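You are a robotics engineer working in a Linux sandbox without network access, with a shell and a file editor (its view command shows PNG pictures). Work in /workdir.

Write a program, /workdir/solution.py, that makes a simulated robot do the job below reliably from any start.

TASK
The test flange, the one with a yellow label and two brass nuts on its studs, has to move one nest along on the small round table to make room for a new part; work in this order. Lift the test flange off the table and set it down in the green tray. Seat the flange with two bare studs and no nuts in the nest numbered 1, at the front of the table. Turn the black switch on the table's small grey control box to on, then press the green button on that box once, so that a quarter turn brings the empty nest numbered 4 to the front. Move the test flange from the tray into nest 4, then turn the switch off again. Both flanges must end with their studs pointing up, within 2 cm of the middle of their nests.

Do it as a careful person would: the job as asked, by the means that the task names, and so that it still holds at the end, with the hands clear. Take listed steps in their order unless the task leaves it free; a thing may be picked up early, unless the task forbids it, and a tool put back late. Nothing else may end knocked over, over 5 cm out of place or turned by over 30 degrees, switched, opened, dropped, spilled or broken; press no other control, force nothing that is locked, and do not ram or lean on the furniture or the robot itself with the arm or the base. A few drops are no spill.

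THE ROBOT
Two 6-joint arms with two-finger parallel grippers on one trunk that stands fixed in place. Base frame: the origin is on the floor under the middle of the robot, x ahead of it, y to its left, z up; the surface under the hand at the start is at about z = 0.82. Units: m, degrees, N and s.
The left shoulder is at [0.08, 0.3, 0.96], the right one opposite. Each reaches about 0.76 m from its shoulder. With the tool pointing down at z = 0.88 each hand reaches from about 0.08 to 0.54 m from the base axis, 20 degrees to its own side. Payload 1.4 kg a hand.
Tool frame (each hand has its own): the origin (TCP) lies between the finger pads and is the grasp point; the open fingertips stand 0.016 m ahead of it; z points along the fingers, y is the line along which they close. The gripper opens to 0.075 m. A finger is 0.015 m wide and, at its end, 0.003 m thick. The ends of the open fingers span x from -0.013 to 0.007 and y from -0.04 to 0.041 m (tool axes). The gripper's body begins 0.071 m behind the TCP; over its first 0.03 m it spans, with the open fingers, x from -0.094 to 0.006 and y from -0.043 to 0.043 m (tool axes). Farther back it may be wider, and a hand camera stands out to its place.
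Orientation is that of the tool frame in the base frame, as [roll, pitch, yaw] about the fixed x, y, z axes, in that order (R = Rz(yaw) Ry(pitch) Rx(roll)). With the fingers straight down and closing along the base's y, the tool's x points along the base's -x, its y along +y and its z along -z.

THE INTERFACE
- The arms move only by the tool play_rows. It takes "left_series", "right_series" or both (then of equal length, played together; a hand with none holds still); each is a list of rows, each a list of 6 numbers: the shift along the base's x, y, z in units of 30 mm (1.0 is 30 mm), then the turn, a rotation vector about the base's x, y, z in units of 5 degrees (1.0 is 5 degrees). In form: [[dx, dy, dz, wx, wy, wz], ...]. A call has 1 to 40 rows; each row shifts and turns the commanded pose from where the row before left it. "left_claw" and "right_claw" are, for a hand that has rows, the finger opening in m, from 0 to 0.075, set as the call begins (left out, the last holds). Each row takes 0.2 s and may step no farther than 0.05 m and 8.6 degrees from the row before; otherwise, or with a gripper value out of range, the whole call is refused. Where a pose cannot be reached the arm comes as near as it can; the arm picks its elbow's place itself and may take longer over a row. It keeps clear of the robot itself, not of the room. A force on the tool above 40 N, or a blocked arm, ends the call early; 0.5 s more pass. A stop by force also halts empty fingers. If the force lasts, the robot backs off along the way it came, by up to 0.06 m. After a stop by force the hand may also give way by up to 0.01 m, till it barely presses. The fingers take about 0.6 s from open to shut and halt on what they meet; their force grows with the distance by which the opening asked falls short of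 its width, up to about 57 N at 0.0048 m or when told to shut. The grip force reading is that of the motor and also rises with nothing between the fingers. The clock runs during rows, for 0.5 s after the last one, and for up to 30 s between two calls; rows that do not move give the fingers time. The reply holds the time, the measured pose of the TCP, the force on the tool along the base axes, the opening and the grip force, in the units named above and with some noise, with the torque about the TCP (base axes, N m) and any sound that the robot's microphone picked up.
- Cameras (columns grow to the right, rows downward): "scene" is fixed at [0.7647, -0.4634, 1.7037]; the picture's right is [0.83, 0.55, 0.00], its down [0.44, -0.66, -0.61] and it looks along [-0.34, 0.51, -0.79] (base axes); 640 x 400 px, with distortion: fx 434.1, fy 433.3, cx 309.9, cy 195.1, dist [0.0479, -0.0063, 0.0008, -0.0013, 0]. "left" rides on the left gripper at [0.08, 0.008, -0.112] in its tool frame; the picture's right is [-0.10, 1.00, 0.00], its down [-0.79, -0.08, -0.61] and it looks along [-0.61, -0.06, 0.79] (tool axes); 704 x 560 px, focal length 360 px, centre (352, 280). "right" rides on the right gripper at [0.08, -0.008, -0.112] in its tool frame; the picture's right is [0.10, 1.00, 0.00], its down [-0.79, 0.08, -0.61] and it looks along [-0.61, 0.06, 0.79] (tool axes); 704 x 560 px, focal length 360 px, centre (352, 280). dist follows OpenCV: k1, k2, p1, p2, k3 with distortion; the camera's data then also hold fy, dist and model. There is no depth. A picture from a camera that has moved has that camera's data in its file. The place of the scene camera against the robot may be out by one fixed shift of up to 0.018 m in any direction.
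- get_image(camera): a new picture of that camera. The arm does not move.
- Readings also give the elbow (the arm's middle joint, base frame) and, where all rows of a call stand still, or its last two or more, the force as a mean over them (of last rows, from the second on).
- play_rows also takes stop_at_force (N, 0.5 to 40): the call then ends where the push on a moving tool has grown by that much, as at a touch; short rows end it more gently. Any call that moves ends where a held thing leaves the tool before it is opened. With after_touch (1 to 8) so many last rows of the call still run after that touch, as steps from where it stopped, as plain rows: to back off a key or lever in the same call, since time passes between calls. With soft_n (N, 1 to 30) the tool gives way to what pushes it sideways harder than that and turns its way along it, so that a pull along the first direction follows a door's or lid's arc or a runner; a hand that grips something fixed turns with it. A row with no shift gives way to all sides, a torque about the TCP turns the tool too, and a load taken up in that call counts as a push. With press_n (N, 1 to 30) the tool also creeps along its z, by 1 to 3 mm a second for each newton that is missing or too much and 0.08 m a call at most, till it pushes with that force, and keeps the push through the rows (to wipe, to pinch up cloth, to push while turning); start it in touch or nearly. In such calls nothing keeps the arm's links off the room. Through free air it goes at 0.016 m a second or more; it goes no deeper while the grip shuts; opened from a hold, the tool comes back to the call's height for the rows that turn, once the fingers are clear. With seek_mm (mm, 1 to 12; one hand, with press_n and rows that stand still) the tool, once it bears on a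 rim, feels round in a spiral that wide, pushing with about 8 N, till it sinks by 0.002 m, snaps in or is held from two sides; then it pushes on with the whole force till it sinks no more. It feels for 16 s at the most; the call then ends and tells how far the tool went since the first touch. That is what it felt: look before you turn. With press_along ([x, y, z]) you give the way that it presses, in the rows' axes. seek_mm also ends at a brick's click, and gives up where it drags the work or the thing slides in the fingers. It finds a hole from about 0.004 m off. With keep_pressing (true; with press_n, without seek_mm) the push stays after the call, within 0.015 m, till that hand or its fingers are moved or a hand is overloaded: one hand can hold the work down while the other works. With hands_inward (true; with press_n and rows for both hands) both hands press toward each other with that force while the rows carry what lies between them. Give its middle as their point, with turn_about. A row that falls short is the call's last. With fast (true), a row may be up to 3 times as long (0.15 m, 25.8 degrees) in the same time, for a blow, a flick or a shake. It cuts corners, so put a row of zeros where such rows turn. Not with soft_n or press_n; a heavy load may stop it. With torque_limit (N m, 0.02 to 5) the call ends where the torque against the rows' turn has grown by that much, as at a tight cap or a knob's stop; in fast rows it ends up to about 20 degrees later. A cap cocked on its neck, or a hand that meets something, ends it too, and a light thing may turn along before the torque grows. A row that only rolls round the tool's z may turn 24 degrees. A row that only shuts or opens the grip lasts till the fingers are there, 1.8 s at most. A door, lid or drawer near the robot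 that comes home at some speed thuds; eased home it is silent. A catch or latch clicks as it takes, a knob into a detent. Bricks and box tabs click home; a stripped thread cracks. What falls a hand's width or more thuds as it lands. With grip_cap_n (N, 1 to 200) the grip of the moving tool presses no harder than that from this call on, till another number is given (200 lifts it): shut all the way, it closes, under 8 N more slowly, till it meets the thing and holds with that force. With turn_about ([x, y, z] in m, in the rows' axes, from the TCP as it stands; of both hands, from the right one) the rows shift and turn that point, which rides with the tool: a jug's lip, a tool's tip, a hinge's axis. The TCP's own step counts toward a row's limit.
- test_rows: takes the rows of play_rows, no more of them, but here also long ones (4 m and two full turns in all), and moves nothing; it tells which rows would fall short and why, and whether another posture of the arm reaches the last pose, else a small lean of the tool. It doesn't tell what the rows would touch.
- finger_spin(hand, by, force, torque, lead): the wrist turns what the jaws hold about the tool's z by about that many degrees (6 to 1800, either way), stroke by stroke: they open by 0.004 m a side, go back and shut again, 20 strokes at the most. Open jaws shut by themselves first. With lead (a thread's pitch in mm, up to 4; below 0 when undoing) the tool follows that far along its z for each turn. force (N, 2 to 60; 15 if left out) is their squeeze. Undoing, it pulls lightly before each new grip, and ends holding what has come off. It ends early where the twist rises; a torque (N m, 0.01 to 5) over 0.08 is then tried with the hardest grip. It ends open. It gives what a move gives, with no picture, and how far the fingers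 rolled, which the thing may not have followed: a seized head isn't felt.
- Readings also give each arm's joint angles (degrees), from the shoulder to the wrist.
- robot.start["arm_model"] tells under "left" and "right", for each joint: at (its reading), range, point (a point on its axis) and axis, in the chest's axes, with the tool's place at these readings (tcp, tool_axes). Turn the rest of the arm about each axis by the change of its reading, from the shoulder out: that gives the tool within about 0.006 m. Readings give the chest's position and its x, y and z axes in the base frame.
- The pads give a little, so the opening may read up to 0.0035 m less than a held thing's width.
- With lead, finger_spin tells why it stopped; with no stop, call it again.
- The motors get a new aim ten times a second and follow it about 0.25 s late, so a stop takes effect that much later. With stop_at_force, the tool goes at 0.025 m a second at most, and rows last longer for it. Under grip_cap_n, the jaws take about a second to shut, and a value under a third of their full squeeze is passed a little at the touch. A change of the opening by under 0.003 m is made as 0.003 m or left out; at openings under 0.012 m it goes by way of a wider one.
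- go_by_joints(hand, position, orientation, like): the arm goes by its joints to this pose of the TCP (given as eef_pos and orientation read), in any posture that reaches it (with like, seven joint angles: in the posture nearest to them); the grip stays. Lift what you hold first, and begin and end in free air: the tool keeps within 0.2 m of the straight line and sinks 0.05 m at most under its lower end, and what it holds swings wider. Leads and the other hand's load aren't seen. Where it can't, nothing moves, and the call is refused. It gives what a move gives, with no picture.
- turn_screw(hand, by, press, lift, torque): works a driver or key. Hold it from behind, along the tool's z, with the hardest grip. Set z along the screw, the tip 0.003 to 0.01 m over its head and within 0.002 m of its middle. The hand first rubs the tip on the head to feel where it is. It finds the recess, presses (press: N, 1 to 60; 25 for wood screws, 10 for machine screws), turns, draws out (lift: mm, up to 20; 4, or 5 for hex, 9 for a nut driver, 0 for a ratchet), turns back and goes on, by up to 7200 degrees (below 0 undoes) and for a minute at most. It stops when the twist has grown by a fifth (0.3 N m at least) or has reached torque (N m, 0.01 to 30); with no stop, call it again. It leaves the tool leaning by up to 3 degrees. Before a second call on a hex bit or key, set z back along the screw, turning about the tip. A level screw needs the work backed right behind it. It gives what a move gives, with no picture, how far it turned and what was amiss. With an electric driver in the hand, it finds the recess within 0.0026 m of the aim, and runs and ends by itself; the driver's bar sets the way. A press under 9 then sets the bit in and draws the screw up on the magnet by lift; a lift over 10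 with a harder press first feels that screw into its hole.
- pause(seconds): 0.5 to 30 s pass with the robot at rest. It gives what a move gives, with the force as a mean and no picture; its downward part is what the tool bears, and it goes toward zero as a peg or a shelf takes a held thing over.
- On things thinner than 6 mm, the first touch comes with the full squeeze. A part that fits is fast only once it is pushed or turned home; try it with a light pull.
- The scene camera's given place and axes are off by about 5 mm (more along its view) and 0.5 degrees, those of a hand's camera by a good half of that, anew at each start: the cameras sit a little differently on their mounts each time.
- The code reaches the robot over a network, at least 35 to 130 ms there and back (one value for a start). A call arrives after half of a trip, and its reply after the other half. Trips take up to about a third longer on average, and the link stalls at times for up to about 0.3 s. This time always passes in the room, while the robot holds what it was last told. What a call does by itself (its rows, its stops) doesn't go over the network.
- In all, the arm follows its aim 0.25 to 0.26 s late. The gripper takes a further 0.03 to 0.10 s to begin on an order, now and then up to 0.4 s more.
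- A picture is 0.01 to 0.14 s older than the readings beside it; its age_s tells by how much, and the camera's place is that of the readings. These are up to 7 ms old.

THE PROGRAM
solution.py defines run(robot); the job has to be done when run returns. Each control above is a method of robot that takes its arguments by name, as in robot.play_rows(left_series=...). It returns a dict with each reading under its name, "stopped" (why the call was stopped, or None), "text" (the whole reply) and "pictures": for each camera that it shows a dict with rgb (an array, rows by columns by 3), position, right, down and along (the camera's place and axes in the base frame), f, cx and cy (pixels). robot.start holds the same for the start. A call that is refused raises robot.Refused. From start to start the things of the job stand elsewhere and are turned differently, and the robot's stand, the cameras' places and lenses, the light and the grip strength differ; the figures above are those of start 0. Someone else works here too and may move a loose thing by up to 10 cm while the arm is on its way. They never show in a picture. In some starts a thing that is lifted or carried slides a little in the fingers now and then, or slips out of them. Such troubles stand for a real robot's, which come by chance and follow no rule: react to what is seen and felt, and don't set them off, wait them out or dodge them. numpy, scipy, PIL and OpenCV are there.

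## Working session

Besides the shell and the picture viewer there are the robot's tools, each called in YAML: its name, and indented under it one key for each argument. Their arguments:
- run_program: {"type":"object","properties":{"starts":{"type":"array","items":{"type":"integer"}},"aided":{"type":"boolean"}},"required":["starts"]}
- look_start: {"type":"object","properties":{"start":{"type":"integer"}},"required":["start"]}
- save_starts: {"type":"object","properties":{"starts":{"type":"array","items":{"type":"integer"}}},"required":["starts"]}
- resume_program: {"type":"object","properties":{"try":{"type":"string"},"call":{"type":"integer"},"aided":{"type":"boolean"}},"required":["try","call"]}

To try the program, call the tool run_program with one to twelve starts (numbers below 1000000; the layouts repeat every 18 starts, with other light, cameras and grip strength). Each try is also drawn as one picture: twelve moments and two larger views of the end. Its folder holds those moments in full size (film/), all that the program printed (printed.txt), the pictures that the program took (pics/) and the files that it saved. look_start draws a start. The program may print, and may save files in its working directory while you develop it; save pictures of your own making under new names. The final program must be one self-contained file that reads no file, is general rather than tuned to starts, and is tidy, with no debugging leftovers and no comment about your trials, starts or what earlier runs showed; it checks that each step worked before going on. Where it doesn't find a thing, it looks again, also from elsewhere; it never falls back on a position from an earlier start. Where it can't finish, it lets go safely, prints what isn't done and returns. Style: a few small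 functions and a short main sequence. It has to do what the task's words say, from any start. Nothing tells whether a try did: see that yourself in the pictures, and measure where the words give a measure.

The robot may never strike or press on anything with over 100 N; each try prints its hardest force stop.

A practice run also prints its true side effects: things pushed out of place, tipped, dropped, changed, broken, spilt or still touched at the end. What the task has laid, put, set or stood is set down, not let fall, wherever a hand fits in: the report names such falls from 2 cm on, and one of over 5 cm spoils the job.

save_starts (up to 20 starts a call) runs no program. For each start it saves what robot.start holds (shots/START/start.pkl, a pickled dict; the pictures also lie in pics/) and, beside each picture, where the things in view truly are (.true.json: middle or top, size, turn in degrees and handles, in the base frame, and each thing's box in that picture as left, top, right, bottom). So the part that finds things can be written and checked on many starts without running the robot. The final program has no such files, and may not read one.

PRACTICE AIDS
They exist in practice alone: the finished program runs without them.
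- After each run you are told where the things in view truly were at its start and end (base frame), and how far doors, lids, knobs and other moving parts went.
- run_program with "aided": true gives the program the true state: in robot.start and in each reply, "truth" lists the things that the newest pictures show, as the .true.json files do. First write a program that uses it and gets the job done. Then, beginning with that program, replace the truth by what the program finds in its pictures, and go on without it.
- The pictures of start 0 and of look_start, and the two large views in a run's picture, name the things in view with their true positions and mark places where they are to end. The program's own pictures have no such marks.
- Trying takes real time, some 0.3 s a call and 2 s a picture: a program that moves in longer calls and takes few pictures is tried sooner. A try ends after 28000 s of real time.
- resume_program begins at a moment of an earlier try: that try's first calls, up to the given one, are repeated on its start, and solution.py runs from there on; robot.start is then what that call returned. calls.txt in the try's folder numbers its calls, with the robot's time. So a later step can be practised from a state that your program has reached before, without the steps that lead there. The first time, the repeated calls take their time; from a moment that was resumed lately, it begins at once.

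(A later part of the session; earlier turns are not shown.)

run_program:
  starts: [18,19,20,21,22,23,24,25,26,27,28,30]
  aided: true

```text
start 18: the program ran to its end; ended at 180 s after 126 calls; force stops 0; side effects: studded flange tipped; studded flange was dropped, not set down; studded flange was dropped, not set down; studded test flange was let fall 9 cm into its place; bare studded flange was let fall 10 cm into its place; picture: runs/010_start18/film.png
truly, at the start (base frame, m): studded test flange middle [0.583, -0.026, 0.905], turned -90.0 degrees; green tray top [0.403, 0.234, 0.823], turned -134.0 degrees; bare studded flange middle [0.391, -0.163, 0.837], turned -90.0 degrees; round table nest one top [0.587, -0.025, 0.888], turned -90.0 degrees; round table power switch middle [0.531, -0.248, 0.872], turned to 0.0 degrees (shut 0.0, open 90.0); round table index button middle [0.531, -0.309, 0.865], slid to -0.0 (shut 0.0, open 0.004); round table nest four top [0.715, 0.103, 0.888], turned -180.0 degrees; green tray middle [0.403, 0.234, 0.84], turned -134.0 degrees; stud middle [0.588, -0.43, 0.831], turned 175.0 degrees; stud middle [0.611, -0.425, 0.84], turned -87.0 degrees; stud middle [0.603, -0.43, 0.831], turned -5.0 degrees; stud middle [0.599, -0.439, 0.841], turned 88.0 degrees; steel cup middle [0.61, -0.43, 0.845], turned -90.0 degrees; brass nut middle [0.583, -0.072, 0.898], turned -90.0 degrees; brass nut middle [0.583, 0.02, 0.898], turned -90.0 degrees; stud middle [0.655, -0.516, 0.827], turned 120.0 degrees
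truly, at the end (base frame, m): studded test flange middle [0.381, 0.2, 0.84], turned -136.0 degrees; green tray top [0.404, 0.231, 0.823], turned -133.0 degrees; bare studded flange middle [0.466, -0.109, 0.837], turned -101.0 degrees; round table nest one top [0.587, -0.025, 0.888], turned -90.0 degrees; round table power switch middle [0.531, -0.248, 0.872], turned to 0.0 degrees (shut 0.0, open 90.0); round table index button middle [0.531, -0.309, 0.865], slid to -0.0 (shut 0.0, open 0.004); round table nest four top [0.715, 0.103, 0.888], turned 180.0 degrees; brass nut middle [0.417, 0.229, 0.845], turned -136.0 degrees; green tray middle [0.404, 0.231, 0.84], turned -133.0 degrees; brass nut middle [0.351, 0.165, 0.845], turned -136.0 degrees; stud middle [0.588, -0.43, 0.831], turned 175.0 degrees; stud middle [0.611, -0.425, 0.84], turned -87.0 degrees; stud middle [0.599, -0.439, 0.841], turned 88.0 degrees; stud middle [0.603, -0.43, 0.831], turned -5.0 degrees; steel cup middle [0.61, -0.43, 0.845], turned -90.0 degrees; stud middle [0.655, -0.516, 0.827], turned 120.0 degrees
truly, parts that move: round table power switch turns from 0 (shut) to 90 (open) degrees: 0 at the start, 0 to 0 on the way, 0 at the end; round table index button slides from 0 (shut) to 4 (open) mm: -0 at the start, -0 to -0 on the way, -0 at the end; small round table turns from 0 (shut) to 360 (open) degrees: 0 at the start, 0 to 0 on the way, -0 at the end
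NOTE #21 test f=0.58 from=[511.  86. 917.] at=[500.  86. 837.] yaw=-92.0 tilt=0 tray=77 table=56
NOTE #34 test f=0.15 from=[429. 198. 923.] at=[422. 197. 841.] yaw=-85.0 tilt=0 tray=-52 table=181
NOTE #47 test f=0.17 from=[434. 193. 924.] at=[381. 200. 840.] yaw=-136.0 tilt=138 tray=-83 table=216
NOTE #85 bare f=0.57 from=[507. -85. 933.] at=[513. -67. 837.] yaw=-60.0 tilt=0 tray=191 table=21
NOTE #98 bare f=0.7 from=[532. -68. 931.] at=[437. -58. 837.] yaw=-124.0 tilt=0 tray=144 table=95
NOTE #111 bare f=0.44 from=[ 480. -100.  931.] at=[ 474. -100.  837.] yaw=-108.0 tilt=0 tray=199 table=67
NOTE #125 bare f=0.38 from=[ 472. -110.  930.] at=[ 466. -109.  837.] yaw=-101.0 tilt=0 tray=204 table=78

start 19: the program ran to its end; ended at 197 s after 101 calls; force stops 0; side effects: studded flange tipped; studded flange was dropped, not set down; studded flange was dropped, not set down; studded test flange was let fall 6 cm into its place; bare studded flange was let fall 10 cm into its place; picture: runs/010_start19/film.png
truly, at the start (base frame, m): studded test flange middle [0.688, 0.03, 0.905], turned -90.0 degrees; green tray top [0.456, 0.172, 0.823], turned 40.0 degrees; bare studded flange middle [0.465, -0.113, 0.837], turned -90.0 degrees; round table nest one top [0.687, 0.025, 0.888], turned -90.0 degrees; round table power switch middle [0.631, -0.198, 0.872], turned to 0.0 degrees (shut 0.0, open 90.0); round table index button middle [0.631, -0.259, 0.865], slid to -0.0 (shut 0.0, open 0.004); round table nest four top [0.815, 0.153, 0.888], turned 180.0 degrees; green tray middle [0.456, 0.172, 0.84], turned 40.0 degrees; brass nut middle [0.688, 0.076, 0.898], turned -90.0 degrees; brass nut middle [0.688, -0.016, 0.898], turned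 -90.0 degrees; stud middle [0.741, -0.528, 0.827], turned -25.0 degrees
truly, at the end (base frame, m): studded test flange middle [0.559, 0.085, 0.837], turned -120.0 degrees; green tray top [0.456, 0.172, 0.823], turned 40.0 degrees; bare studded flange middle [0.563, -0.032, 0.836], turned -51.0 degrees; round table nest one top [0.687, 0.025, 0.888], turned -90.0 degrees; round table power switch middle [0.631, -0.198, 0.872], turned to 0.0 degrees (shut 0.0, open 90.0); round table index button middle [0.631, -0.259, 0.865], slid to -0.0 (shut 0.0, open 0.004); round table nest four top [0.815, 0.153, 0.888], turned -180.0 degrees; green tray middle [0.456, 0.172, 0.84], turned 40.0 degrees; brass nut middle [0.582, 0.125, 0.83], turned -120.0 degrees; brass nut middle [0.536, 0.045, 0.83], turned -120.0 degrees; steel cup middle [0.71, -0.38, 0.845], turned -90.0 degrees
truly, parts that move: round table power switch turns from 0 (shut) to 90 (open) degrees: 0 at the start, 0 to 0 on the way, 0 at the end; round table index button slides from 0 (shut) to 4 (open) mm: -0 at the start, -0 to -0 on the way, -0 at the end; small round table turns from 0 (shut) to 360 (open) degrees: -0 at the start, -0 to -0 on the way, 0 at the end; scale power button slides from 0 (shut) to 4 (open) mm: -0 at the start, -0 to -0 on the way, -0 at the end
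NOTE #23 test f=0.56 from=[591.  86. 919.] at=[589.  79. 837.] yaw=-102.0 tilt=0 tray=59 table=45
NOTE #47 test f=0.4 from=[537. 113. 923.] at=[559.  85. 837.] yaw=-120.0 tilt=0 tray=35 table=75
NOTE no pick
NOTE #75 bare f=0.8 from=[642.  -6. 937.] at=[563. -32. 836.] yaw=-51.0 tilt=138 tray=126 table=71

start 20: the program ran to its end; ended at 136 s after 91 calls; force stops 0; side effects: studded flange tipped; studded flange tipped; studded flange was dropped, not set down; studded flange was dropped, not set down; studded test flange was let fall 8 cm into its place; bare studded flange was let fall 11 cm into its place; picture: runs/010_start20/film.png
truly, at the start (base frame, m): studded test flange middle [0.663, -0.012, 0.905], turned -90.0 degrees; green tray top [0.426, 0.214, 0.823], turned -141.0 degrees; bare studded flange middle [0.462, -0.095, 0.837], turned -90.0 degrees; round table nest one top [0.637, 0.025, 0.888], turned -90.0 degrees; round table power switch middle [0.581, -0.198, 0.872], turned to 0.0 degrees (shut 0.0, open 90.0); round table index button middle [0.581, -0.259, 0.865], slid to -0.0 (shut 0.0, open 0.004); round table nest four top [0.765, 0.153, 0.888], turned 180.0 degrees; green tray middle [0.426, 0.214, 0.84], turned -141.0 degrees; brass nut middle [0.663, -0.058, 0.898], turned -90.0 degrees; stud middle [0.691, -0.528, 0.827], turned -25.0 degrees; brass nut middle [0.663, 0.034, 0.898], turned -90.0 degrees; stud middle [0.74, -0.518, 0.827], turned -170.0 degrees; rusty flange middle [0.808, 0.328, 0.827], turned -93.0 degrees; steel flange middle [0.765, -0.1, 0.891], turned 0.0 degrees; stud middle [0.718, -0.579, 0.827], turned 65.0 degrees; steel flange middle [0.807, 0.45, 0.827], turned -86.0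 degrees
truly, at the end (base frame, m): studded test flange middle [0.577, 0.124, 0.836], turned -93.0 degrees; green tray top [0.425, 0.215, 0.823], turned -141.0 degrees; bare studded flange middle [0.484, -0.028, 0.836], turned -95.0 degrees; round table nest one top [0.637, 0.025, 0.888], turned -90.0 degrees; round table power switch middle [0.581, -0.198, 0.872], turned to 0.0 degrees (shut 0.0, open 90.0); round table index button middle [0.581, -0.259, 0.865], slid to -0.0 (shut 0.0, open 0.004); round table nest four top [0.765, 0.153, 0.888], turned 180.0 degrees; green tray middle [0.425, 0.215, 0.84], turned -141.0 degrees; stud middle [0.649, -0.389, 0.841], turned 88.0 degrees; stud middle [0.661, -0.375, 0.84], turned -87.0 degrees; steel cup middle [0.66, -0.38, 0.845], turned -90.0 degrees; brass nut middle [0.57, 0.078, 0.841], turned -93.0 degrees; stud middle [0.691, -0.528, 0.827], turned -25.0 degrees
truly, parts that move: round table power switch turns from 0 (shut) to 90 (open) degrees: 0 at the start, 0 to 0 on the way, 0 at the end; round table index button slides from 0 (shut) to 4 (open) mm: -0 at the start, -0 to -0 on the way, -0 at the end; small round table turns from 0 (shut) to 360 (open) degrees: -0 at the start, -0 to -0 on the way, -0 at the end; scale power button slides from 0 (shut) to 4 (open) mm: -0 at the start, -0 to -0 on the way, -0 at the end; scale tare button slides from 0 (shut) to 4 (open) mm: -0 at the start, -0 to -0 on the way, -0 at the end
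NOTE #27 test f=0.45 from=[515. 130. 918.] at=[577. 124. 836.] yaw=-93.0 tilt=138 tray=73 table=20
NOTE #65 bare f=0.57 from=[557. -30. 935.] at=[484. -28. 836.] yaw=-95.0 tilt=138 tray=135 table=91

start 21: the program ran to its end; ended at 172 s after 115 calls; force stops 0; side effects: studded flange tipped; studded flange was dropped, not set down; studded flange was dropped, not set down; studded test flange was let fall 6 cm into its place; bare studded flange was let fall 8 cm into its place; picture: runs/010_start21/film.png
truly, at the start (base frame, m): studded test flange middle [0.663, -0.012, 0.905], turned -90.0 degrees; green tray top [0.452, 0.187, 0.823], turned 137.0 degrees; bare studded flange middle [0.44, -0.068, 0.837], turned -90.0 degrees; round table nest one top [0.637, 0.025, 0.888], turned -90.0 degrees; round table power switch middle [0.581, -0.198, 0.872], turned to 0.0 degrees (shut 0.0, open 90.0); round table index button middle [0.581, -0.259, 0.865], slid to -0.0 (shut 0.0, open 0.004); round table nest four top [0.765, 0.153, 0.888], turned 180.0 degrees; green tray middle [0.452, 0.187, 0.84], turned 137.0 degrees; brass nut middle [0.663, -0.058, 0.898], turned -90.0 degrees; brass nut middle [0.663, 0.034, 0.898], turned -90.0 degrees; stud middle [0.691, -0.528, 0.827], turned -25.0 degrees; rusty flange middle [0.808, 0.328, 0.827], turned -93.0 degrees; steel flange middle [0.765, -0.1, 0.891], turned 0.0 degrees; stud middle [0.718, -0.579, 0.827], turned 65.0 degrees; steel flange middle [0.807, 0.45, 0.827], turned -86.0 degrees
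truly, at the end (base frame, m): studded test flange middle [0.471, 0.116, 0.84], turned 177.0 degrees; green tray top [0.453, 0.185, 0.823], turned 137.0 degrees; bare studded flange middle [0.511, -0.047, 0.837], turned -72.0 degrees; round table nest one top [0.637, 0.025, 0.888], turned -90.0 degrees; round table power switch middle [0.581, -0.198, 0.872], turned to 0.0 degrees (shut 0.0, open 90.0); round table index button middle [0.581, -0.259, 0.865], slid to -0.0 (shut 0.0, open 0.004); round table nest four top [0.765, 0.153, 0.888], turned -180.0 degrees; green tray middle [0.453, 0.185, 0.84], turned 137.0 degrees; brass nut middle [0.425, 0.113, 0.845], turned 177.0 degrees; brass nut middle [0.517, 0.109, 0.845], turned 177.0 degrees; stud middle [0.649, -0.389, 0.841], turned 88.0 degrees; steel cup middle [0.66, -0.38, 0.845], turned -90.0 degrees; stud middle [0.691, -0.528, 0.827], turned -25.0 degrees
truly, parts that move: round table power switch turns from 0 (shut) to 90 (open) degrees: 0 at the start, 0 to 0 on the way, 0 at the end; round table index button slides from 0 (shut) to 4 (open) mm: -0 at the start, -0 to -0 on the way, -0 at the end; small round table turns from 0 (shut) to 360 (open) degrees: -0 at the start, -0 to -0 on the way, 0 at the end; scale power button slides from 0 (shut) to 4 (open) mm: -0 at the start, -0 to -0 on the way, -0 at the end; scale tare button slides from 0 (shut) to 4 (open) mm: -0 at the start, -0 to -0 on the way, -0 at the end
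NOTE #23 test f=0.42 from=[513. 121. 920.] at=[503. 113. 841.] yaw=-108.0 tilt=0 tray=-37 table=82
NOTE #36 test f=0.62 from=[560.  93. 929.] at=[471. 116. 840.] yaw=177.0 tilt=138 tray=-56 table=113
NOTE #75 bare f=0.17 from=[466. -46. 931.] at=[463. -57. 837.] yaw=-81.0 tilt=0 tray=90 table=120
NOTE #88 bare f=0.13 from=[458. -53. 921.] at=[463. -62. 837.] yaw=-78.0 tilt=0 tray=92 table=121
NOTE #102 bare f=0.46 from=[523. -23. 931.] at=[520. -32. 837.] yaw=-82.0 tilt=0 tray=74 table=58
NOTE #111 t=168 move<pick_up<<module> stopped in row 8 (right hand): the held thing left the tool; the comma
NOTE #114 bare f=None from=None at=[511. -47. 837.] yaw=-72.0 tilt=0 tray=82 table=71

start 22: the program ran to its end; ended at 186 s after 105 calls; force stops 0; side effects: studded flange tipped; studded flange was dropped, not set down; studded flange was dropped, not set down; studded test flange was let fall 7 cm into its place; bare studded flange was let fall 9 cm into its place; picture: runs/010_start22/film.png
truly, at the start (base frame, m): studded test flange middle [0.611, -0.009, 0.905], turned -90.0 degrees; green tray top [0.443, 0.335, 0.823], turned 9.0 degrees; bare studded flange middle [0.421, -0.114, 0.837], turned -90.0 degrees; round table nest one top [0.637, 0.025, 0.888], turned -90.0 degrees; round table power switch middle [0.581, -0.198, 0.872], turned to 0.0 degrees (shut 0.0, open 90.0); round table index button middle [0.581, -0.259, 0.865], slid to -0.0 (shut 0.0, open 0.004); round table nest four top [0.765, 0.153, 0.888], turned 180.0 degrees; green tray middle [0.443, 0.335, 0.84], turned 9.0 degrees; stud middle [0.638, -0.38, 0.831], turned 175.0 degrees; stud middle [0.661, -0.375, 0.84], turned -87.0 degrees; stud middle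 [0.649, -0.389, 0.841], turned 88.0 degrees; steel cup middle [0.66, -0.38, 0.845], turned -90.0 degrees; brass nut middle [0.611, -0.055, 0.898], turned -90.0 degrees; brass nut middle [0.611, 0.037, 0.898], turned -90.0 degrees; stud middle [0.705, -0.466, 0.827], turned 120.0 degrees; stud middle [0.691, -0.528, 0.827], turned -25.0 degrees
truly, at the end (base frame, m): studded test flange middle [0.538, 0.166, 0.837], turned -70.0 degrees; green tray top [0.443, 0.335, 0.823], turned 9.0 degrees; bare studded flange middle [0.458, -0.012, 0.836], turned -124.0 degrees; round table nest one top [0.637, 0.025, 0.888], turned -90.0 degrees; round table power switch middle [0.581, -0.198, 0.872], turned to 0.0 degrees (shut 0.0, open 90.0); round table index button middle [0.581, -0.259, 0.865], slid to -0.0 (shut 0.0, open 0.004); round table nest four top [0.765, 0.153, 0.888], turned 180.0 degrees; green tray middle [0.443, 0.335, 0.84], turned 9.0 degrees; brass nut middle [0.522, 0.209, 0.83], turned -70.0 degrees; brass nut middle [0.555, 0.122, 0.83], turned -70.0 degrees; stud middle [0.638, -0.38, 0.831], turned 175.0 degrees; stud middle [0.649, -0.389, 0.841], turned 88.0 degrees; stud middle [0.661, -0.375, 0.84], turned -87.0 degrees; steel cup middle [0.66, -0.38, 0.845], turned -90.0 degrees; stud middle [0.705, -0.466, 0.827], turned 120.0 degrees
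truly, parts that move: round table power switch turns from 0 (shut) to 90 (open) degrees: 0 at the start, 0 to 0 on the way, 0 at the end; round table index button slides from 0 (shut) to 4 (open) mm: -0 at the start, -0 to -0 on the way, -0 at the end; scale power button slides from 0 (shut) to 4 (open) mm: -0 at the start, -0 to -0 on the way, -0 at the end; small round table turns from 0 (shut) to 360 (open) degrees: -0 at the start, -0 to -0 on the way, -0 at the end
NOTE #27 test f=0.52 from=[541. 170. 917.] at=[538. 166. 837.] yaw=-70.0 tilt=0 tray=86 table=75
NOTE no pick
NOTE #65 bare f=0.46 from=[514. -52. 933.] at=[517. -55. 837.] yaw=-90.0 tilt=0 tray=303 table=68
NOTE #79 bare f=0.82 from=[592.  -2. 934.] at=[458. -12. 836.] yaw=-124.0 tilt=138 tray=252 table=116

start 23: the program ran to its end; ended at 164 s after 103 calls; force stops 0; side effects: studded flange tipped; studded flange was dropped, not set down; studded flange was dropped, not set down; studded test flange was let fall 6 cm into its place; bare studded flange was let fall 9 cm into its place; picture: runs/010_start23/film.png
truly, at the start (base frame, m): studded test flange middle [0.684, 0.023, 0.905], turned -90.0 degrees; green tray top [0.451, 0.16, 0.823], turned -94.0 degrees; bare studded flange middle [0.493, -0.066, 0.837], turned -90.0 degrees; round table nest one top [0.687, 0.025, 0.888], turned -90.0 degrees; round table power switch middle [0.631, -0.198, 0.872], turned to 0.0 degrees (shut 0.0, open 90.0); round table index button middle [0.631, -0.259, 0.865], slid to -0.0 (shut 0.0, open 0.004); round table nest four top [0.815, 0.153, 0.888], turned -180.0 degrees; green tray middle [0.451, 0.16, 0.84], turned -94.0 degrees; stud middle [0.699, -0.389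, 0.841], turned 88.0 degrees; stud middle [0.711, -0.375, 0.84], turned -87.0 degrees; steel cup middle [0.71, -0.38, 0.845], turned -90.0 degrees; brass nut middle [0.684, 0.069, 0.898], turned -90.0 degrees; stud middle [0.755, -0.466, 0.827], turned 120.0 degrees; brass nut middle [0.685, -0.023, 0.898], turned -90.0 degrees; stud middle [0.741, -0.528, 0.827], turned -25.0 degrees; scale power button middle [0.836, -0.372, 0.861], slid to -0.0 (shut 0.0, open 0.004)
truly, at the end (base frame, m): studded test flange middle [0.565, 0.094, 0.837], turned -78.0 degrees; green tray top [0.439, 0.163, 0.823], turned -98.0 degrees; bare studded flange middle [0.534, -0.029, 0.836], turned -99.0 degrees; round table nest one top [0.687, 0.025, 0.888], turned -90.0 degrees; round table power switch middle [0.631, -0.198, 0.872], turned to 0.0 degrees (shut 0.0, open 90.0); round table index button middle [0.631, -0.259, 0.865], slid to -0.0 (shut 0.0, open 0.004); round table nest four top [0.815, 0.153, 0.888], turned -180.0 degrees; green tray middle [0.439, 0.163, 0.84], turned -98.0 degrees; brass nut middle [0.556, 0.139, 0.83], turned -78.0 degrees; stud middle [0.699, -0.389, 0.841], turned 88.0 degrees; stud middle [0.711, -0.375, 0.84], turned -87.0 degrees; steel cup middle [0.71, -0.38, 0.845], turned -90.0 degrees; brass nut middle [0.575, 0.049, 0.83], turned -78.0 degrees
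truly, parts that move: round table power switch turns from 0 (shut) to 90 (open) degrees: 0 at the start, 0 to 0 on the way, 0 at the end; round table index button slides from 0 (shut) to 4 (open) mm: -0 at the start, -0 to -0 on the way, -0 at the end; scale power button slides from 0 (shut) to 4 (open) mm: -0 at the start, -0 to -0 on the way, -0 at the end; small round table turns from 0 (shut) to 360 (open) degrees: 0 at the start, 0 to 0 on the way, 0 at the end
NOTE #26 test f=0.33 from=[532. 113. 922.] at=[501. 119. 841.] yaw=-72.0 tilt=0 tray=-46 table=140
NOTE #39 test f=0.43 from=[545. 103. 925.] at=[569.  94. 856.] yaw=-78.0 tilt=42 tray=24 table=68
NOTE #77 bare f=0.58 from=[605. -18. 933.] at=[534. -29. 836.] yaw=-99.0 tilt=138 tray=51 table=97

start 24: the program ran to its end; ended at 154 s after 104 calls; force stops 0; side effects: studded flange tipped; studded flange tipped; studded flange was dropped, not set down; studded flange was dropped, not set down; studded test flange was let fall 8 cm into its place; bare studded flange was let fall 9 cm into its place; picture: runs/010_start24/film.png
truly, at the start (base frame, m): studded test flange middle [0.637, 0.028, 0.905], turned -90.0 degrees; green tray top [0.468, 0.335, 0.823], turned -72.0 degrees; bare studded flange middle [0.427, -0.115, 0.837], turned -90.0 degrees; round table nest one top [0.637, 0.025, 0.888], turned -90.0 degrees; round table power switch middle [0.581, -0.198, 0.872], turned to 0.0 degrees (shut 0.0, open 90.0); round table index button middle [0.581, -0.259, 0.865], slid to -0.0 (shut 0.0, open 0.004); round table nest four top [0.765, 0.153, 0.888], turned 180.0 degrees; green tray middle [0.468, 0.335, 0.84], turned -72.0 degrees; brass nut middle [0.637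, 0.074, 0.898], turned -90.0 degrees; brass nut middle [0.637, -0.018, 0.898], turned -90.0 degrees; stud middle [0.691, -0.528, 0.827], turned -25.0 degrees; rusty flange middle [0.808, 0.328, 0.827], turned -93.0 degrees; steel flange middle [0.765, -0.1, 0.891], turned 0.0 degrees; stud middle [0.718, -0.579, 0.827], turned 65.0 degrees; steel flange middle [0.807, 0.45, 0.827], turned -86.0 degrees
truly, at the end (base frame, m): studded test flange middle [0.511, 0.097, 0.836], turned -112.0 degrees; green tray top [0.468, 0.335, 0.823], turned -72.0 degrees; bare studded flange middle [0.493, -0.044, 0.836], turned -54.0 degrees; round table nest one top [0.637, 0.025, 0.888], turned -90.0 degrees; round table power switch middle [0.581, -0.198, 0.872], turned to 0.0 degrees (shut 0.0, open 90.0); round table index button middle [0.581, -0.259, 0.865], slid to -0.0 (shut 0.0, open 0.004); round table nest four top [0.765, 0.153, 0.888], turned 180.0 degrees; green tray middle [0.468, 0.335, 0.84], turned -72.0 degrees; brass nut middle [0.525, 0.141, 0.841], turned -112.0 degrees; brass nut middle [0.49, 0.056, 0.841], turned -112.0 degrees; stud middle [0.649, -0.389, 0.841], turned 88.0 degrees; steel cup middle [0.66, -0.38, 0.845], turned -90.0 degrees
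truly, parts that move: round table power switch turns from 0 (shut) to 90 (open) degrees: 0 at the start, 0 to 0 on the way, 0 at the end; round table index button slides from 0 (shut) to 4 (open) mm: -0 at the start, -0 to -0 on the way, -0 at the end; small round table turns from 0 (shut) to 360 (open) degrees: -0 at the start, -0 to -0 on the way, -0 at the end; scale power button slides from 0 (shut) to 4 (open) mm: -0 at the start, -0 to -0 on the way, -0 at the end; scale tare button slides from 0 (shut) to 4 (open) mm: -0 at the start, -0 to -0 on the way, -0 at the end
NOTE #25 test f=0.69 from=[577. 124. 918.] at=[511.  97. 836.] yaw=-112.0 tilt=138 tray=115 table=70
NOTE #64 bare f=0.43 from=[515. -56. 932.] at=[505. -65. 837.] yaw=-89.0 tilt=0 tray=267 table=84
NOTE #78 bare f=0.79 from=[587.  -5. 934.] at=[493. -44. 836.] yaw=-54.0 tilt=138 tray=245 table=89

start 25: the program ran to its end; ended at 130 s after 86 calls; force stops 0; side effects: studded flange tipped; studded flange tipped; studded flange was dropped, not set down; studded flange was dropped, not set down; bare studded flange was let fall 11 cm into its place; picture: runs/010_start25/film.png
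truly, at the start (base frame, m): studded test flange middle [0.586, 0.03, 0.905], turned -90.0 degrees; green tray top [0.32, 0.16, 0.823], turned 110.0 degrees; bare studded flange middle [0.419, -0.074, 0.837], turned -90.0 degrees; round table nest one top [0.587, 0.025, 0.888], turned -90.0 degrees; round table power switch middle [0.531, -0.198, 0.872], turned to 0.0 degrees (shut 0.0, open 90.0); round table index button middle [0.531, -0.259, 0.865], slid to -0.0 (shut 0.0, open 0.004); round table nest four top [0.715, 0.153, 0.888], turned 180.0 degrees; green tray middle [0.32, 0.16, 0.84], turned 110.0 degrees; steel cup middle [0.61, -0.38, 0.845], turned -90.0 degrees; brass nut middle [0.586, 0.076, 0.898], turned -90.0 degrees; stud middle [0.641, -0.528, 0.827], turned -25.0 degrees; brass nut middle [0.586, -0.016, 0.898], turned -90.0 degrees; stud middle [0.69, -0.518, 0.827], turned -170.0 degrees; rusty flange middle [0.758, 0.328, 0.827], turned -93.0 degrees; steel flange middle [0.715, -0.1, 0.891], turned 0.0 degrees; steel flange middle [0.757, 0.45, 0.827], turned -86.0 degrees
truly, at the end (base frame, m): studded test flange middle [0.454, 0.046, 0.836], turned -115.0 degrees; green tray top [0.317, 0.161, 0.823], turned 110.0 degrees; bare studded flange middle [0.455, -0.008, 0.836], turned -103.0 degrees; round table nest one top [0.587, 0.025, 0.888], turned -90.0 degrees; round table power switch middle [0.531, -0.198, 0.872], turned to 0.0 degrees (shut 0.0, open 90.0); round table index button middle [0.531, -0.259, 0.865], slid to -0.0 (shut 0.0, open 0.004); round table nest four top [0.715, 0.153, 0.888], turned 180.0 degrees; green tray middle [0.317, 0.161, 0.84], turned 110.0 degrees; stud middle [0.599, -0.389, 0.841],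 turned 88.0 degrees; stud middle [0.611, -0.375, 0.84], turned -87.0 degrees; brass nut middle [0.478, 0.086, 0.841], turned -115.0 degrees; steel cup middle [0.61, -0.38, 0.845], turned -90.0 degrees; brass nut middle [0.439, 0.002, 0.841], turned -115.0 degrees; stud middle [0.655, -0.466, 0.827], turned 120.0 degrees; stud middle [0.641, -0.528, 0.827], turned -25.0 degrees; scale power button middle [0.736, -0.372, 0.861], slid to -0.0 (shut 0.0, open 0.004)
truly, parts that move: round table power switch turns from 0 (shut) to 90 (open) degrees: 0 at the start, 0 to 0 on the way, 0 at the end; round table index button slides from 0 (shut) to 4 (open) mm: -0 at the start, -0 to -0 on the way, -0 at the end; scale pan slides from 0 (shut) to 8 (open) mm: -0 at the start, -0 to -0 on the way, -0 at the end; small round table turns from 0 (shut) to 360 (open) degrees: -0 at the start, -0 to -0 on the way, -0 at the end; scale power button slides from 0 (shut) to 4 (open) mm: -0 at the start, -0 to -0 on the way, -0 at the end; scale tare button slides from 0 (shut) to 4 (open) mm: -0 at the start, -0 to -0 on the way, -0 at the end
NOTE #22 test f=0.82 from=[537.  58. 917.] at=[455.  45. 836.] yaw=-114.0 tilt=138 tray=32 table=70
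NOTE #60 bare f=0.63 from=[527.  -2. 934.] at=[455.  -8. 836.] yaw=-103.0 tilt=138 tray=82 table=73

start 26: the program ran to its end; ended at 185 s after 128 calls; force stops 0; side effects: studded flange tipped; studded flange tipped; studded flange was dropped, not set down; studded flange was dropped, not set down; bare studded flange was let fall 11 cm into its place; picture: runs/010_start26/film.png
truly, at the start (base frame, m): studded test flange middle [0.615, -0.012, 0.905], turned -90.0 degrees; green tray top [0.419, 0.26, 0.823], turned 8.0 degrees; bare studded flange middle [0.365, -0.09, 0.837], turned -90.0 degrees; round table nest one top [0.587, 0.025, 0.888], turned -90.0 degrees; round table power switch middle [0.531, -0.198, 0.872], turned to 0.0 degrees (shut 0.0, open 90.0); round table index button middle [0.531, -0.259, 0.865], slid to -0.0 (shut 0.0, open 0.004); round table nest four top [0.715, 0.153, 0.888], turned 180.0 degrees; green tray middle [0.419, 0.26, 0.84], turned 8.0 degrees; stud middle [0.588, -0.38, 0.831], turned 175.0 degrees; stud middle [0.611, -0.375, 0.84], turned -87.0 degrees; stud middle [0.603, -0.38, 0.831], turned -5.0 degrees; stud middle [0.599, -0.389, 0.841], turned 88.0 degrees; steel cup middle [0.61, -0.38, 0.845], turned -90.0 degrees; stud middle [0.617, -0.38, 0.831], turned 175.0 degrees; stud middle [0.655, -0.466, 0.827], turned 120.0 degrees; brass nut middle [0.615, -0.058, 0.898], turned -90.0 degrees
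truly, at the end (base frame, m): studded test flange middle [0.424, 0.044, 0.836], turned -120.0 degrees; green tray top [0.419, 0.26, 0.823], turned 8.0 degrees; bare studded flange middle [0.496, -0.009, 0.836], turned -82.0 degrees; round table nest one top [0.587, 0.025, 0.888], turned -90.0 degrees; round table power switch middle [0.531, -0.198, 0.872], turned to 0.0 degrees (shut 0.0, open 90.0); round table index button middle [0.531, -0.259, 0.865], slid to -0.0 (shut 0.0, open 0.004); round table nest four top [0.715, 0.153, 0.888], turned 180.0 degrees; green tray middle [0.419, 0.26, 0.84], turned 8.0 degrees; stud middle [0.588, -0.38, 0.831], turned 175.0 degrees; stud middle [0.599, -0.389, 0.841], turned 88.0 degrees; stud middle [0.611, -0.375, 0.84], turned -87.0 degrees; brass nut middle [0.45, 0.082, 0.841], turned -130.0 degrees; stud middle [0.603, -0.38, 0.831], turned -5.0 degrees; steel cup middle [0.61, -0.38, 0.845], turned -90.0 degrees; stud middle [0.617, -0.38, 0.831], turned 175.0 degrees; stud middle [0.655, -0.466, 0.827], turned 120.0 degrees
truly, parts that move: round table power switch turns from 0 (shut) to 90 (open) degrees: 0 at the start, 0 to 0 on the way, 0 at the end; round table index button slides from 0 (shut) to 4 (open) mm: -0 at the start, -0 to -0 on the way, -0 at the end; small round table turns from 0 (shut) to 360 (open) degrees: -0 at the start, -0 to -0 on the way, -0 at the end
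NOTE #22 test f=0.71 from=[535.  84. 921.] at=[521.  97. 837.] yaw=-114.0 tilt=0 tray=72 table=16
NOTE #48 test f=0.78 from=[538.  75. 913.] at=[426.  39. 836.] yaw=-120.0 tilt=138 tray=116 table=97
NOTE #89 bare f=0.24 from=[409. -24. 930.] at=[378. -41. 837.] yaw=-56.0 tilt=0 tray=189 table=151
NOTE #102 bare f=0.72 from=[519.   4. 933.] at=[496.  -9. 836.] yaw=-82.0 tilt=138 tray=175 table=29

start 27: the program ran to its end; ended at 217 s after 143 calls; force stops 0; side effects: studded flange tipped; studded flange tipped; studded flange was dropped, not set down; studded flange was dropped, not set down; bare studded flange was let fall 10 cm into its place; picture: runs/010_start27/film.png
truly, at the start (base frame, m): studded test flange middle [0.688, 0.024, 0.905], turned -90.0 degrees; green tray top [0.405, 0.199, 0.823], turned 140.0 degrees; bare studded flange middle [0.517, -0.118, 0.837], turned -90.0 degrees; round table nest one top [0.687, 0.025, 0.888], turned -90.0 degrees; round table power switch middle [0.631, -0.198, 0.872], turned to 0.0 degrees (shut 0.0, open 90.0); round table index button middle [0.631, -0.259, 0.865], slid to -0.0 (shut 0.0, open 0.004); round table nest four top [0.815, 0.153, 0.888], turned 180.0 degrees; green tray middle [0.405, 0.199, 0.84], turned 140.0 degrees; brass nut middle [0.688, 0.07, 0.898], turned -90.0 degrees; brass nut middle [0.688, -0.022, 0.898], turned -90.0 degrees; stud middle [0.741, -0.528, 0.827], turned -25.0 degrees; stud middle [0.79, -0.518, 0.827], turned -170.0 degrees
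truly, at the end (base frame, m): studded test flange middle [0.628, 0.109, 0.836], turned -114.0 degrees; green tray top [0.404, 0.2, 0.823], turned 141.0 degrees; bare studded flange middle [0.601, -0.02, 0.86], turned -90.0 degrees; round table nest one top [0.687, 0.025, 0.888], turned -90.0 degrees; round table power switch middle [0.631, -0.198, 0.872], turned to 0.0 degrees (shut 0.0, open 90.0); round table index button middle [0.631, -0.259, 0.865], slid to -0.0 (shut 0.0, open 0.004); round table nest four top [0.815, 0.153, 0.888], turned -180.0 degrees; green tray middle [0.404, 0.2, 0.84], turned 141.0 degrees; brass nut middle [0.605, 0.069, 0.841], turned -114.0 degrees; steel cup middle [0.71, -0.38, 0.845], turned -90.0 degrees
truly, parts that move: round table power switch turns from 0 (shut) to 90 (open) degrees: 0 at the start, 0 to 0 on the way, 0 at the end; round table index button slides from 0 (shut) to 4 (open) mm: -0 at the start, -0 to -0 on the way, -0 at the end; small round table turns from 0 (shut) to 360 (open) degrees: -0 at the start, -0 to -0 on the way, 0 at the end; scale power button slides from 0 (shut) to 4 (open) mm: -0 at the start, -0 to -0 on the way, -0 at the end; scale tare button slides from 0 (shut) to 4 (open) mm: -0 at the start, -0 to -0 on the way, -0 at the end
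NOTE #22 test f=0.41 from=[513. 135. 921.] at=[463. 151. 841.] yaw=-113.0 tilt=0 tray=-53 table=182
NOTE #36 test f=0.3 from=[473. 154. 928.] at=[472. 158. 841.] yaw=-97.0 tilt=0 tray=-53 table=176
NOTE #50 test f=0.6 from=[560.  96. 930.] at=[562. 100. 837.] yaw=-98.0 tilt=0 tray=54 table=71
NOTE #63 test f=0.54 from=[549. 105. 929.] at=[628. 109. 836.] yaw=-114.0 tilt=138 tray=99 table=13
NOTE #104 bare f=0.5 from=[596. -52. 935.] at=[599. -50. 837.] yaw=-89.0 tilt=0 tray=178 table=34
NOTE #117 bare f=0.71 from=[634. -22. 935.] at=[601. -20. 860.] yaw=-90.0 tilt=71 tray=163 table=25

start 28: the program ran to its end; ended at 155 s after 101 calls; force stops 0; side effects: studded flange tipped; studded flange was dropped, not set down; studded flange was dropped, not set down; bare studded flange was let fall 10 cm into its place; picture: runs/010_start28/film.png
truly, at the start (base frame, m): studded test flange middle [0.637, 0.019, 0.905], turned -90.0 degrees; green tray top [0.403, 0.136, 0.823], turned 125.0 degrees; bare studded flange middle [0.445, -0.115, 0.837], turned -90.0 degrees; round table nest one top [0.637, 0.025, 0.888], turned -90.0 degrees; round table power switch middle [0.581, -0.198, 0.872], turned to 0.0 degrees (shut 0.0, open 90.0); round table index button middle [0.581, -0.259, 0.865], slid to -0.0 (shut 0.0, open 0.004); round table nest four top [0.765, 0.153, 0.888], turned -180.0 degrees; green tray middle [0.403, 0.136, 0.84], turned 125.0 degrees; brass nut middle [0.637, 0.065, 0.898], turned -90.0 degrees; brass nut middle [0.637, -0.027, 0.898], turned -90.0 degrees; stud middle [0.691, -0.528, 0.827], turned -25.0 degrees; rusty flange middle [0.808, 0.328, 0.827], turned -93.0 degrees; steel flange middle [0.765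, -0.1, 0.891], turned 0.0 degrees; stud middle [0.718, -0.579, 0.827], turned 65.0 degrees; steel flange middle [0.807, 0.45, 0.827], turned -86.0 degrees
truly, at the end (base frame, m): studded test flange middle [0.438, 0.116, 0.84], turned -119.0 degrees; green tray top [0.403, 0.136, 0.823], turned 124.0 degrees; bare studded flange middle [0.489, -0.07, 0.837], turned -87.0 degrees; round table nest one top [0.637, 0.025, 0.888], turned -90.0 degrees; round table power switch middle [0.581, -0.198, 0.872], turned to 0.0 degrees (shut 0.0, open 90.0); round table index button middle [0.581, -0.259, 0.865], slid to -0.0 (shut 0.0, open 0.004); round table nest four top [0.765, 0.153, 0.888], turned -180.0 degrees; brass nut middle [0.464, 0.154, 0.845], turned -119.0 degrees; green tray middle [0.403, 0.136, 0.84], turned 124.0 degrees; brass nut middle [0.419, 0.074, 0.845], turned -119.0 degrees; stud middle [0.649, -0.389, 0.841], turned 88.0 degrees; steel cup middle [0.66, -0.38, 0.845], turned -90.0 degrees
truly, parts that move: round table power switch turns from 0 (shut) to 90 (open) degrees: 0 at the start, 0 to 0 on the way, 0 at the end; round table index button slides from 0 (shut) to 4 (open) mm: -0 at the start, -0 to -0 on the way, -0 at the end; small round table turns from 0 (shut) to 360 (open) degrees: 0 at the start, 0 to 0 on the way, 0 at the end; scale power button slides from 0 (shut) to 4 (open) mm: -0 at the start, -0 to -0 on the way, -0 at the end
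NOTE #23 test f=0.43 from=[497.  88. 923.] at=[438. 116. 840.] yaw=-119.0 tilt=138 tray=-74 table=144
NOTE #61 bare f=0.57 from=[544. -35. 933.] at=[543. -39. 837.] yaw=-87.0 tilt=0 tray=99 table=36
NOTE #74 bare f=0.9 from=[610.  11. 939.] at=[619.   8. 908.] yaw=-90.0 tilt=6 tray=103 table=-48
NOTE #87 bare f=0.55 from=[542. -38. 930.] at=[547. -37. 837.] yaw=-85.0 tilt=0 tray=97 table=32
NOTE #100 bare f=0.26 from=[485. -75. 928.] at=[489. -70. 837.] yaw=-87.0 tilt=0 tray=91 table=97

start 30: the program ran to its end; ended at 265 s after 145 calls; force stops 0; side effects: studded flange tipped; studded flange was dropped, not set down; studded flange was dropped, not set down; studded test flange was let fall 7 cm into its place; bare studded flange was let fall 9 cm into its place; picture: runs/010_start30/film.png
truly, at the start (base frame, m): studded test flange middle [0.685, 0.022, 0.905], turned -90.0 degrees; green tray top [0.426, 0.162, 0.823], turned -50.0 degrees; bare studded flange middle [0.468, -0.076, 0.837], turned -90.0 degrees; round table nest one top [0.687, 0.025, 0.888], turned -90.0 degrees; round table power switch middle [0.631, -0.198, 0.872], turned to 0.0 degrees (shut 0.0, open 90.0); round table index button middle [0.631, -0.259, 0.865], slid to -0.0 (shut 0.0, open 0.004); round table nest four top [0.815, 0.153, 0.888], turned -180.0 degrees; green tray middle [0.426, 0.162, 0.84], turned -50.0 degrees; brass nut middle [0.686, 0.068, 0.898], turned -90.0 degrees; brass nut middle [0.685, -0.024, 0.898], turned -90.0 degrees
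truly, at the end (base frame, m): studded test flange middle [0.602, 0.112, 0.837], turned -111.0 degrees; green tray top [0.419, 0.17, 0.823], turned -47.0 degrees; bare studded flange middle [0.56, -0.049, 0.836], turned -55.0 degrees; round table nest one top [0.687, 0.025, 0.888], turned -90.0 degrees; round table power switch middle [0.631, -0.198, 0.872], turned to 0.0 degrees (shut 0.0, open 90.0); round table index button middle [0.631, -0.259, 0.865], slid to -0.0 (shut 0.0, open 0.004); round table nest four top [0.815, 0.153, 0.888], turned -180.0 degrees; green tray middle [0.419, 0.17, 0.84], turned -47.0 degrees; brass nut middle [0.618, 0.155, 0.83], turned -104.0 degrees; brass nut middle [0.585, 0.069, 0.83], turned -111.0 degrees; steel cup middle [0.71, -0.38, 0.845], turned -90.0 degrees
truly, parts that move: round table power switch turns from 0 (shut) to 90 (open) degrees: 0 at the start, 0 to 0 on the way, 0 at the end; round table index button slides from 0 (shut) to 4 (open) mm: -0 at the start, -0 to -0 on the way, -0 at the end; small round table turns from 0 (shut) to 360 (open) degrees: 0 at the start, 0 to 0 on the way, 0 at the end; scale power button slides from 0 (shut) to 4 (open) mm: -0 at the start, -0 to -0 on the way, -0 at the end; scale tare button slides from 0 (shut) to 4 (open) mm: -0 at the start, -0 to -0 on the way, -0 at the end
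NOTE #28 test f=0.16 from=[456. 142. 920.] at=[448. 139. 841.] yaw=-89.0 tilt=0 tray=-94 table=195
NOTE #41 test f=0.26 from=[494. 130. 924.] at=[488. 126. 841.] yaw=-92.0 tilt=0 tray=-66 table=153
NOTE #55 test f=0.65 from=[588.  88. 925.] at=[603. 108. 837.] yaw=-109.0 tilt=0 tray=26 table=38
NOTE no pick
NOTE #93 bare f=0.74 from=[625.   2. 936.] at=[612. -26. 837.] yaw=-88.0 tilt=0 tray=141 table=22
NOTE #106 bare f=0.24 from=[522. -46. 928.] at=[520. -54. 837.] yaw=-79.0 tilt=0 tray=97 table=118
NOTE #119 bare f=0.69 from=[616.  -3. 934.] at=[560. -49. 836.] yaw=-55.0 tilt=138 tray=119 table=78
```

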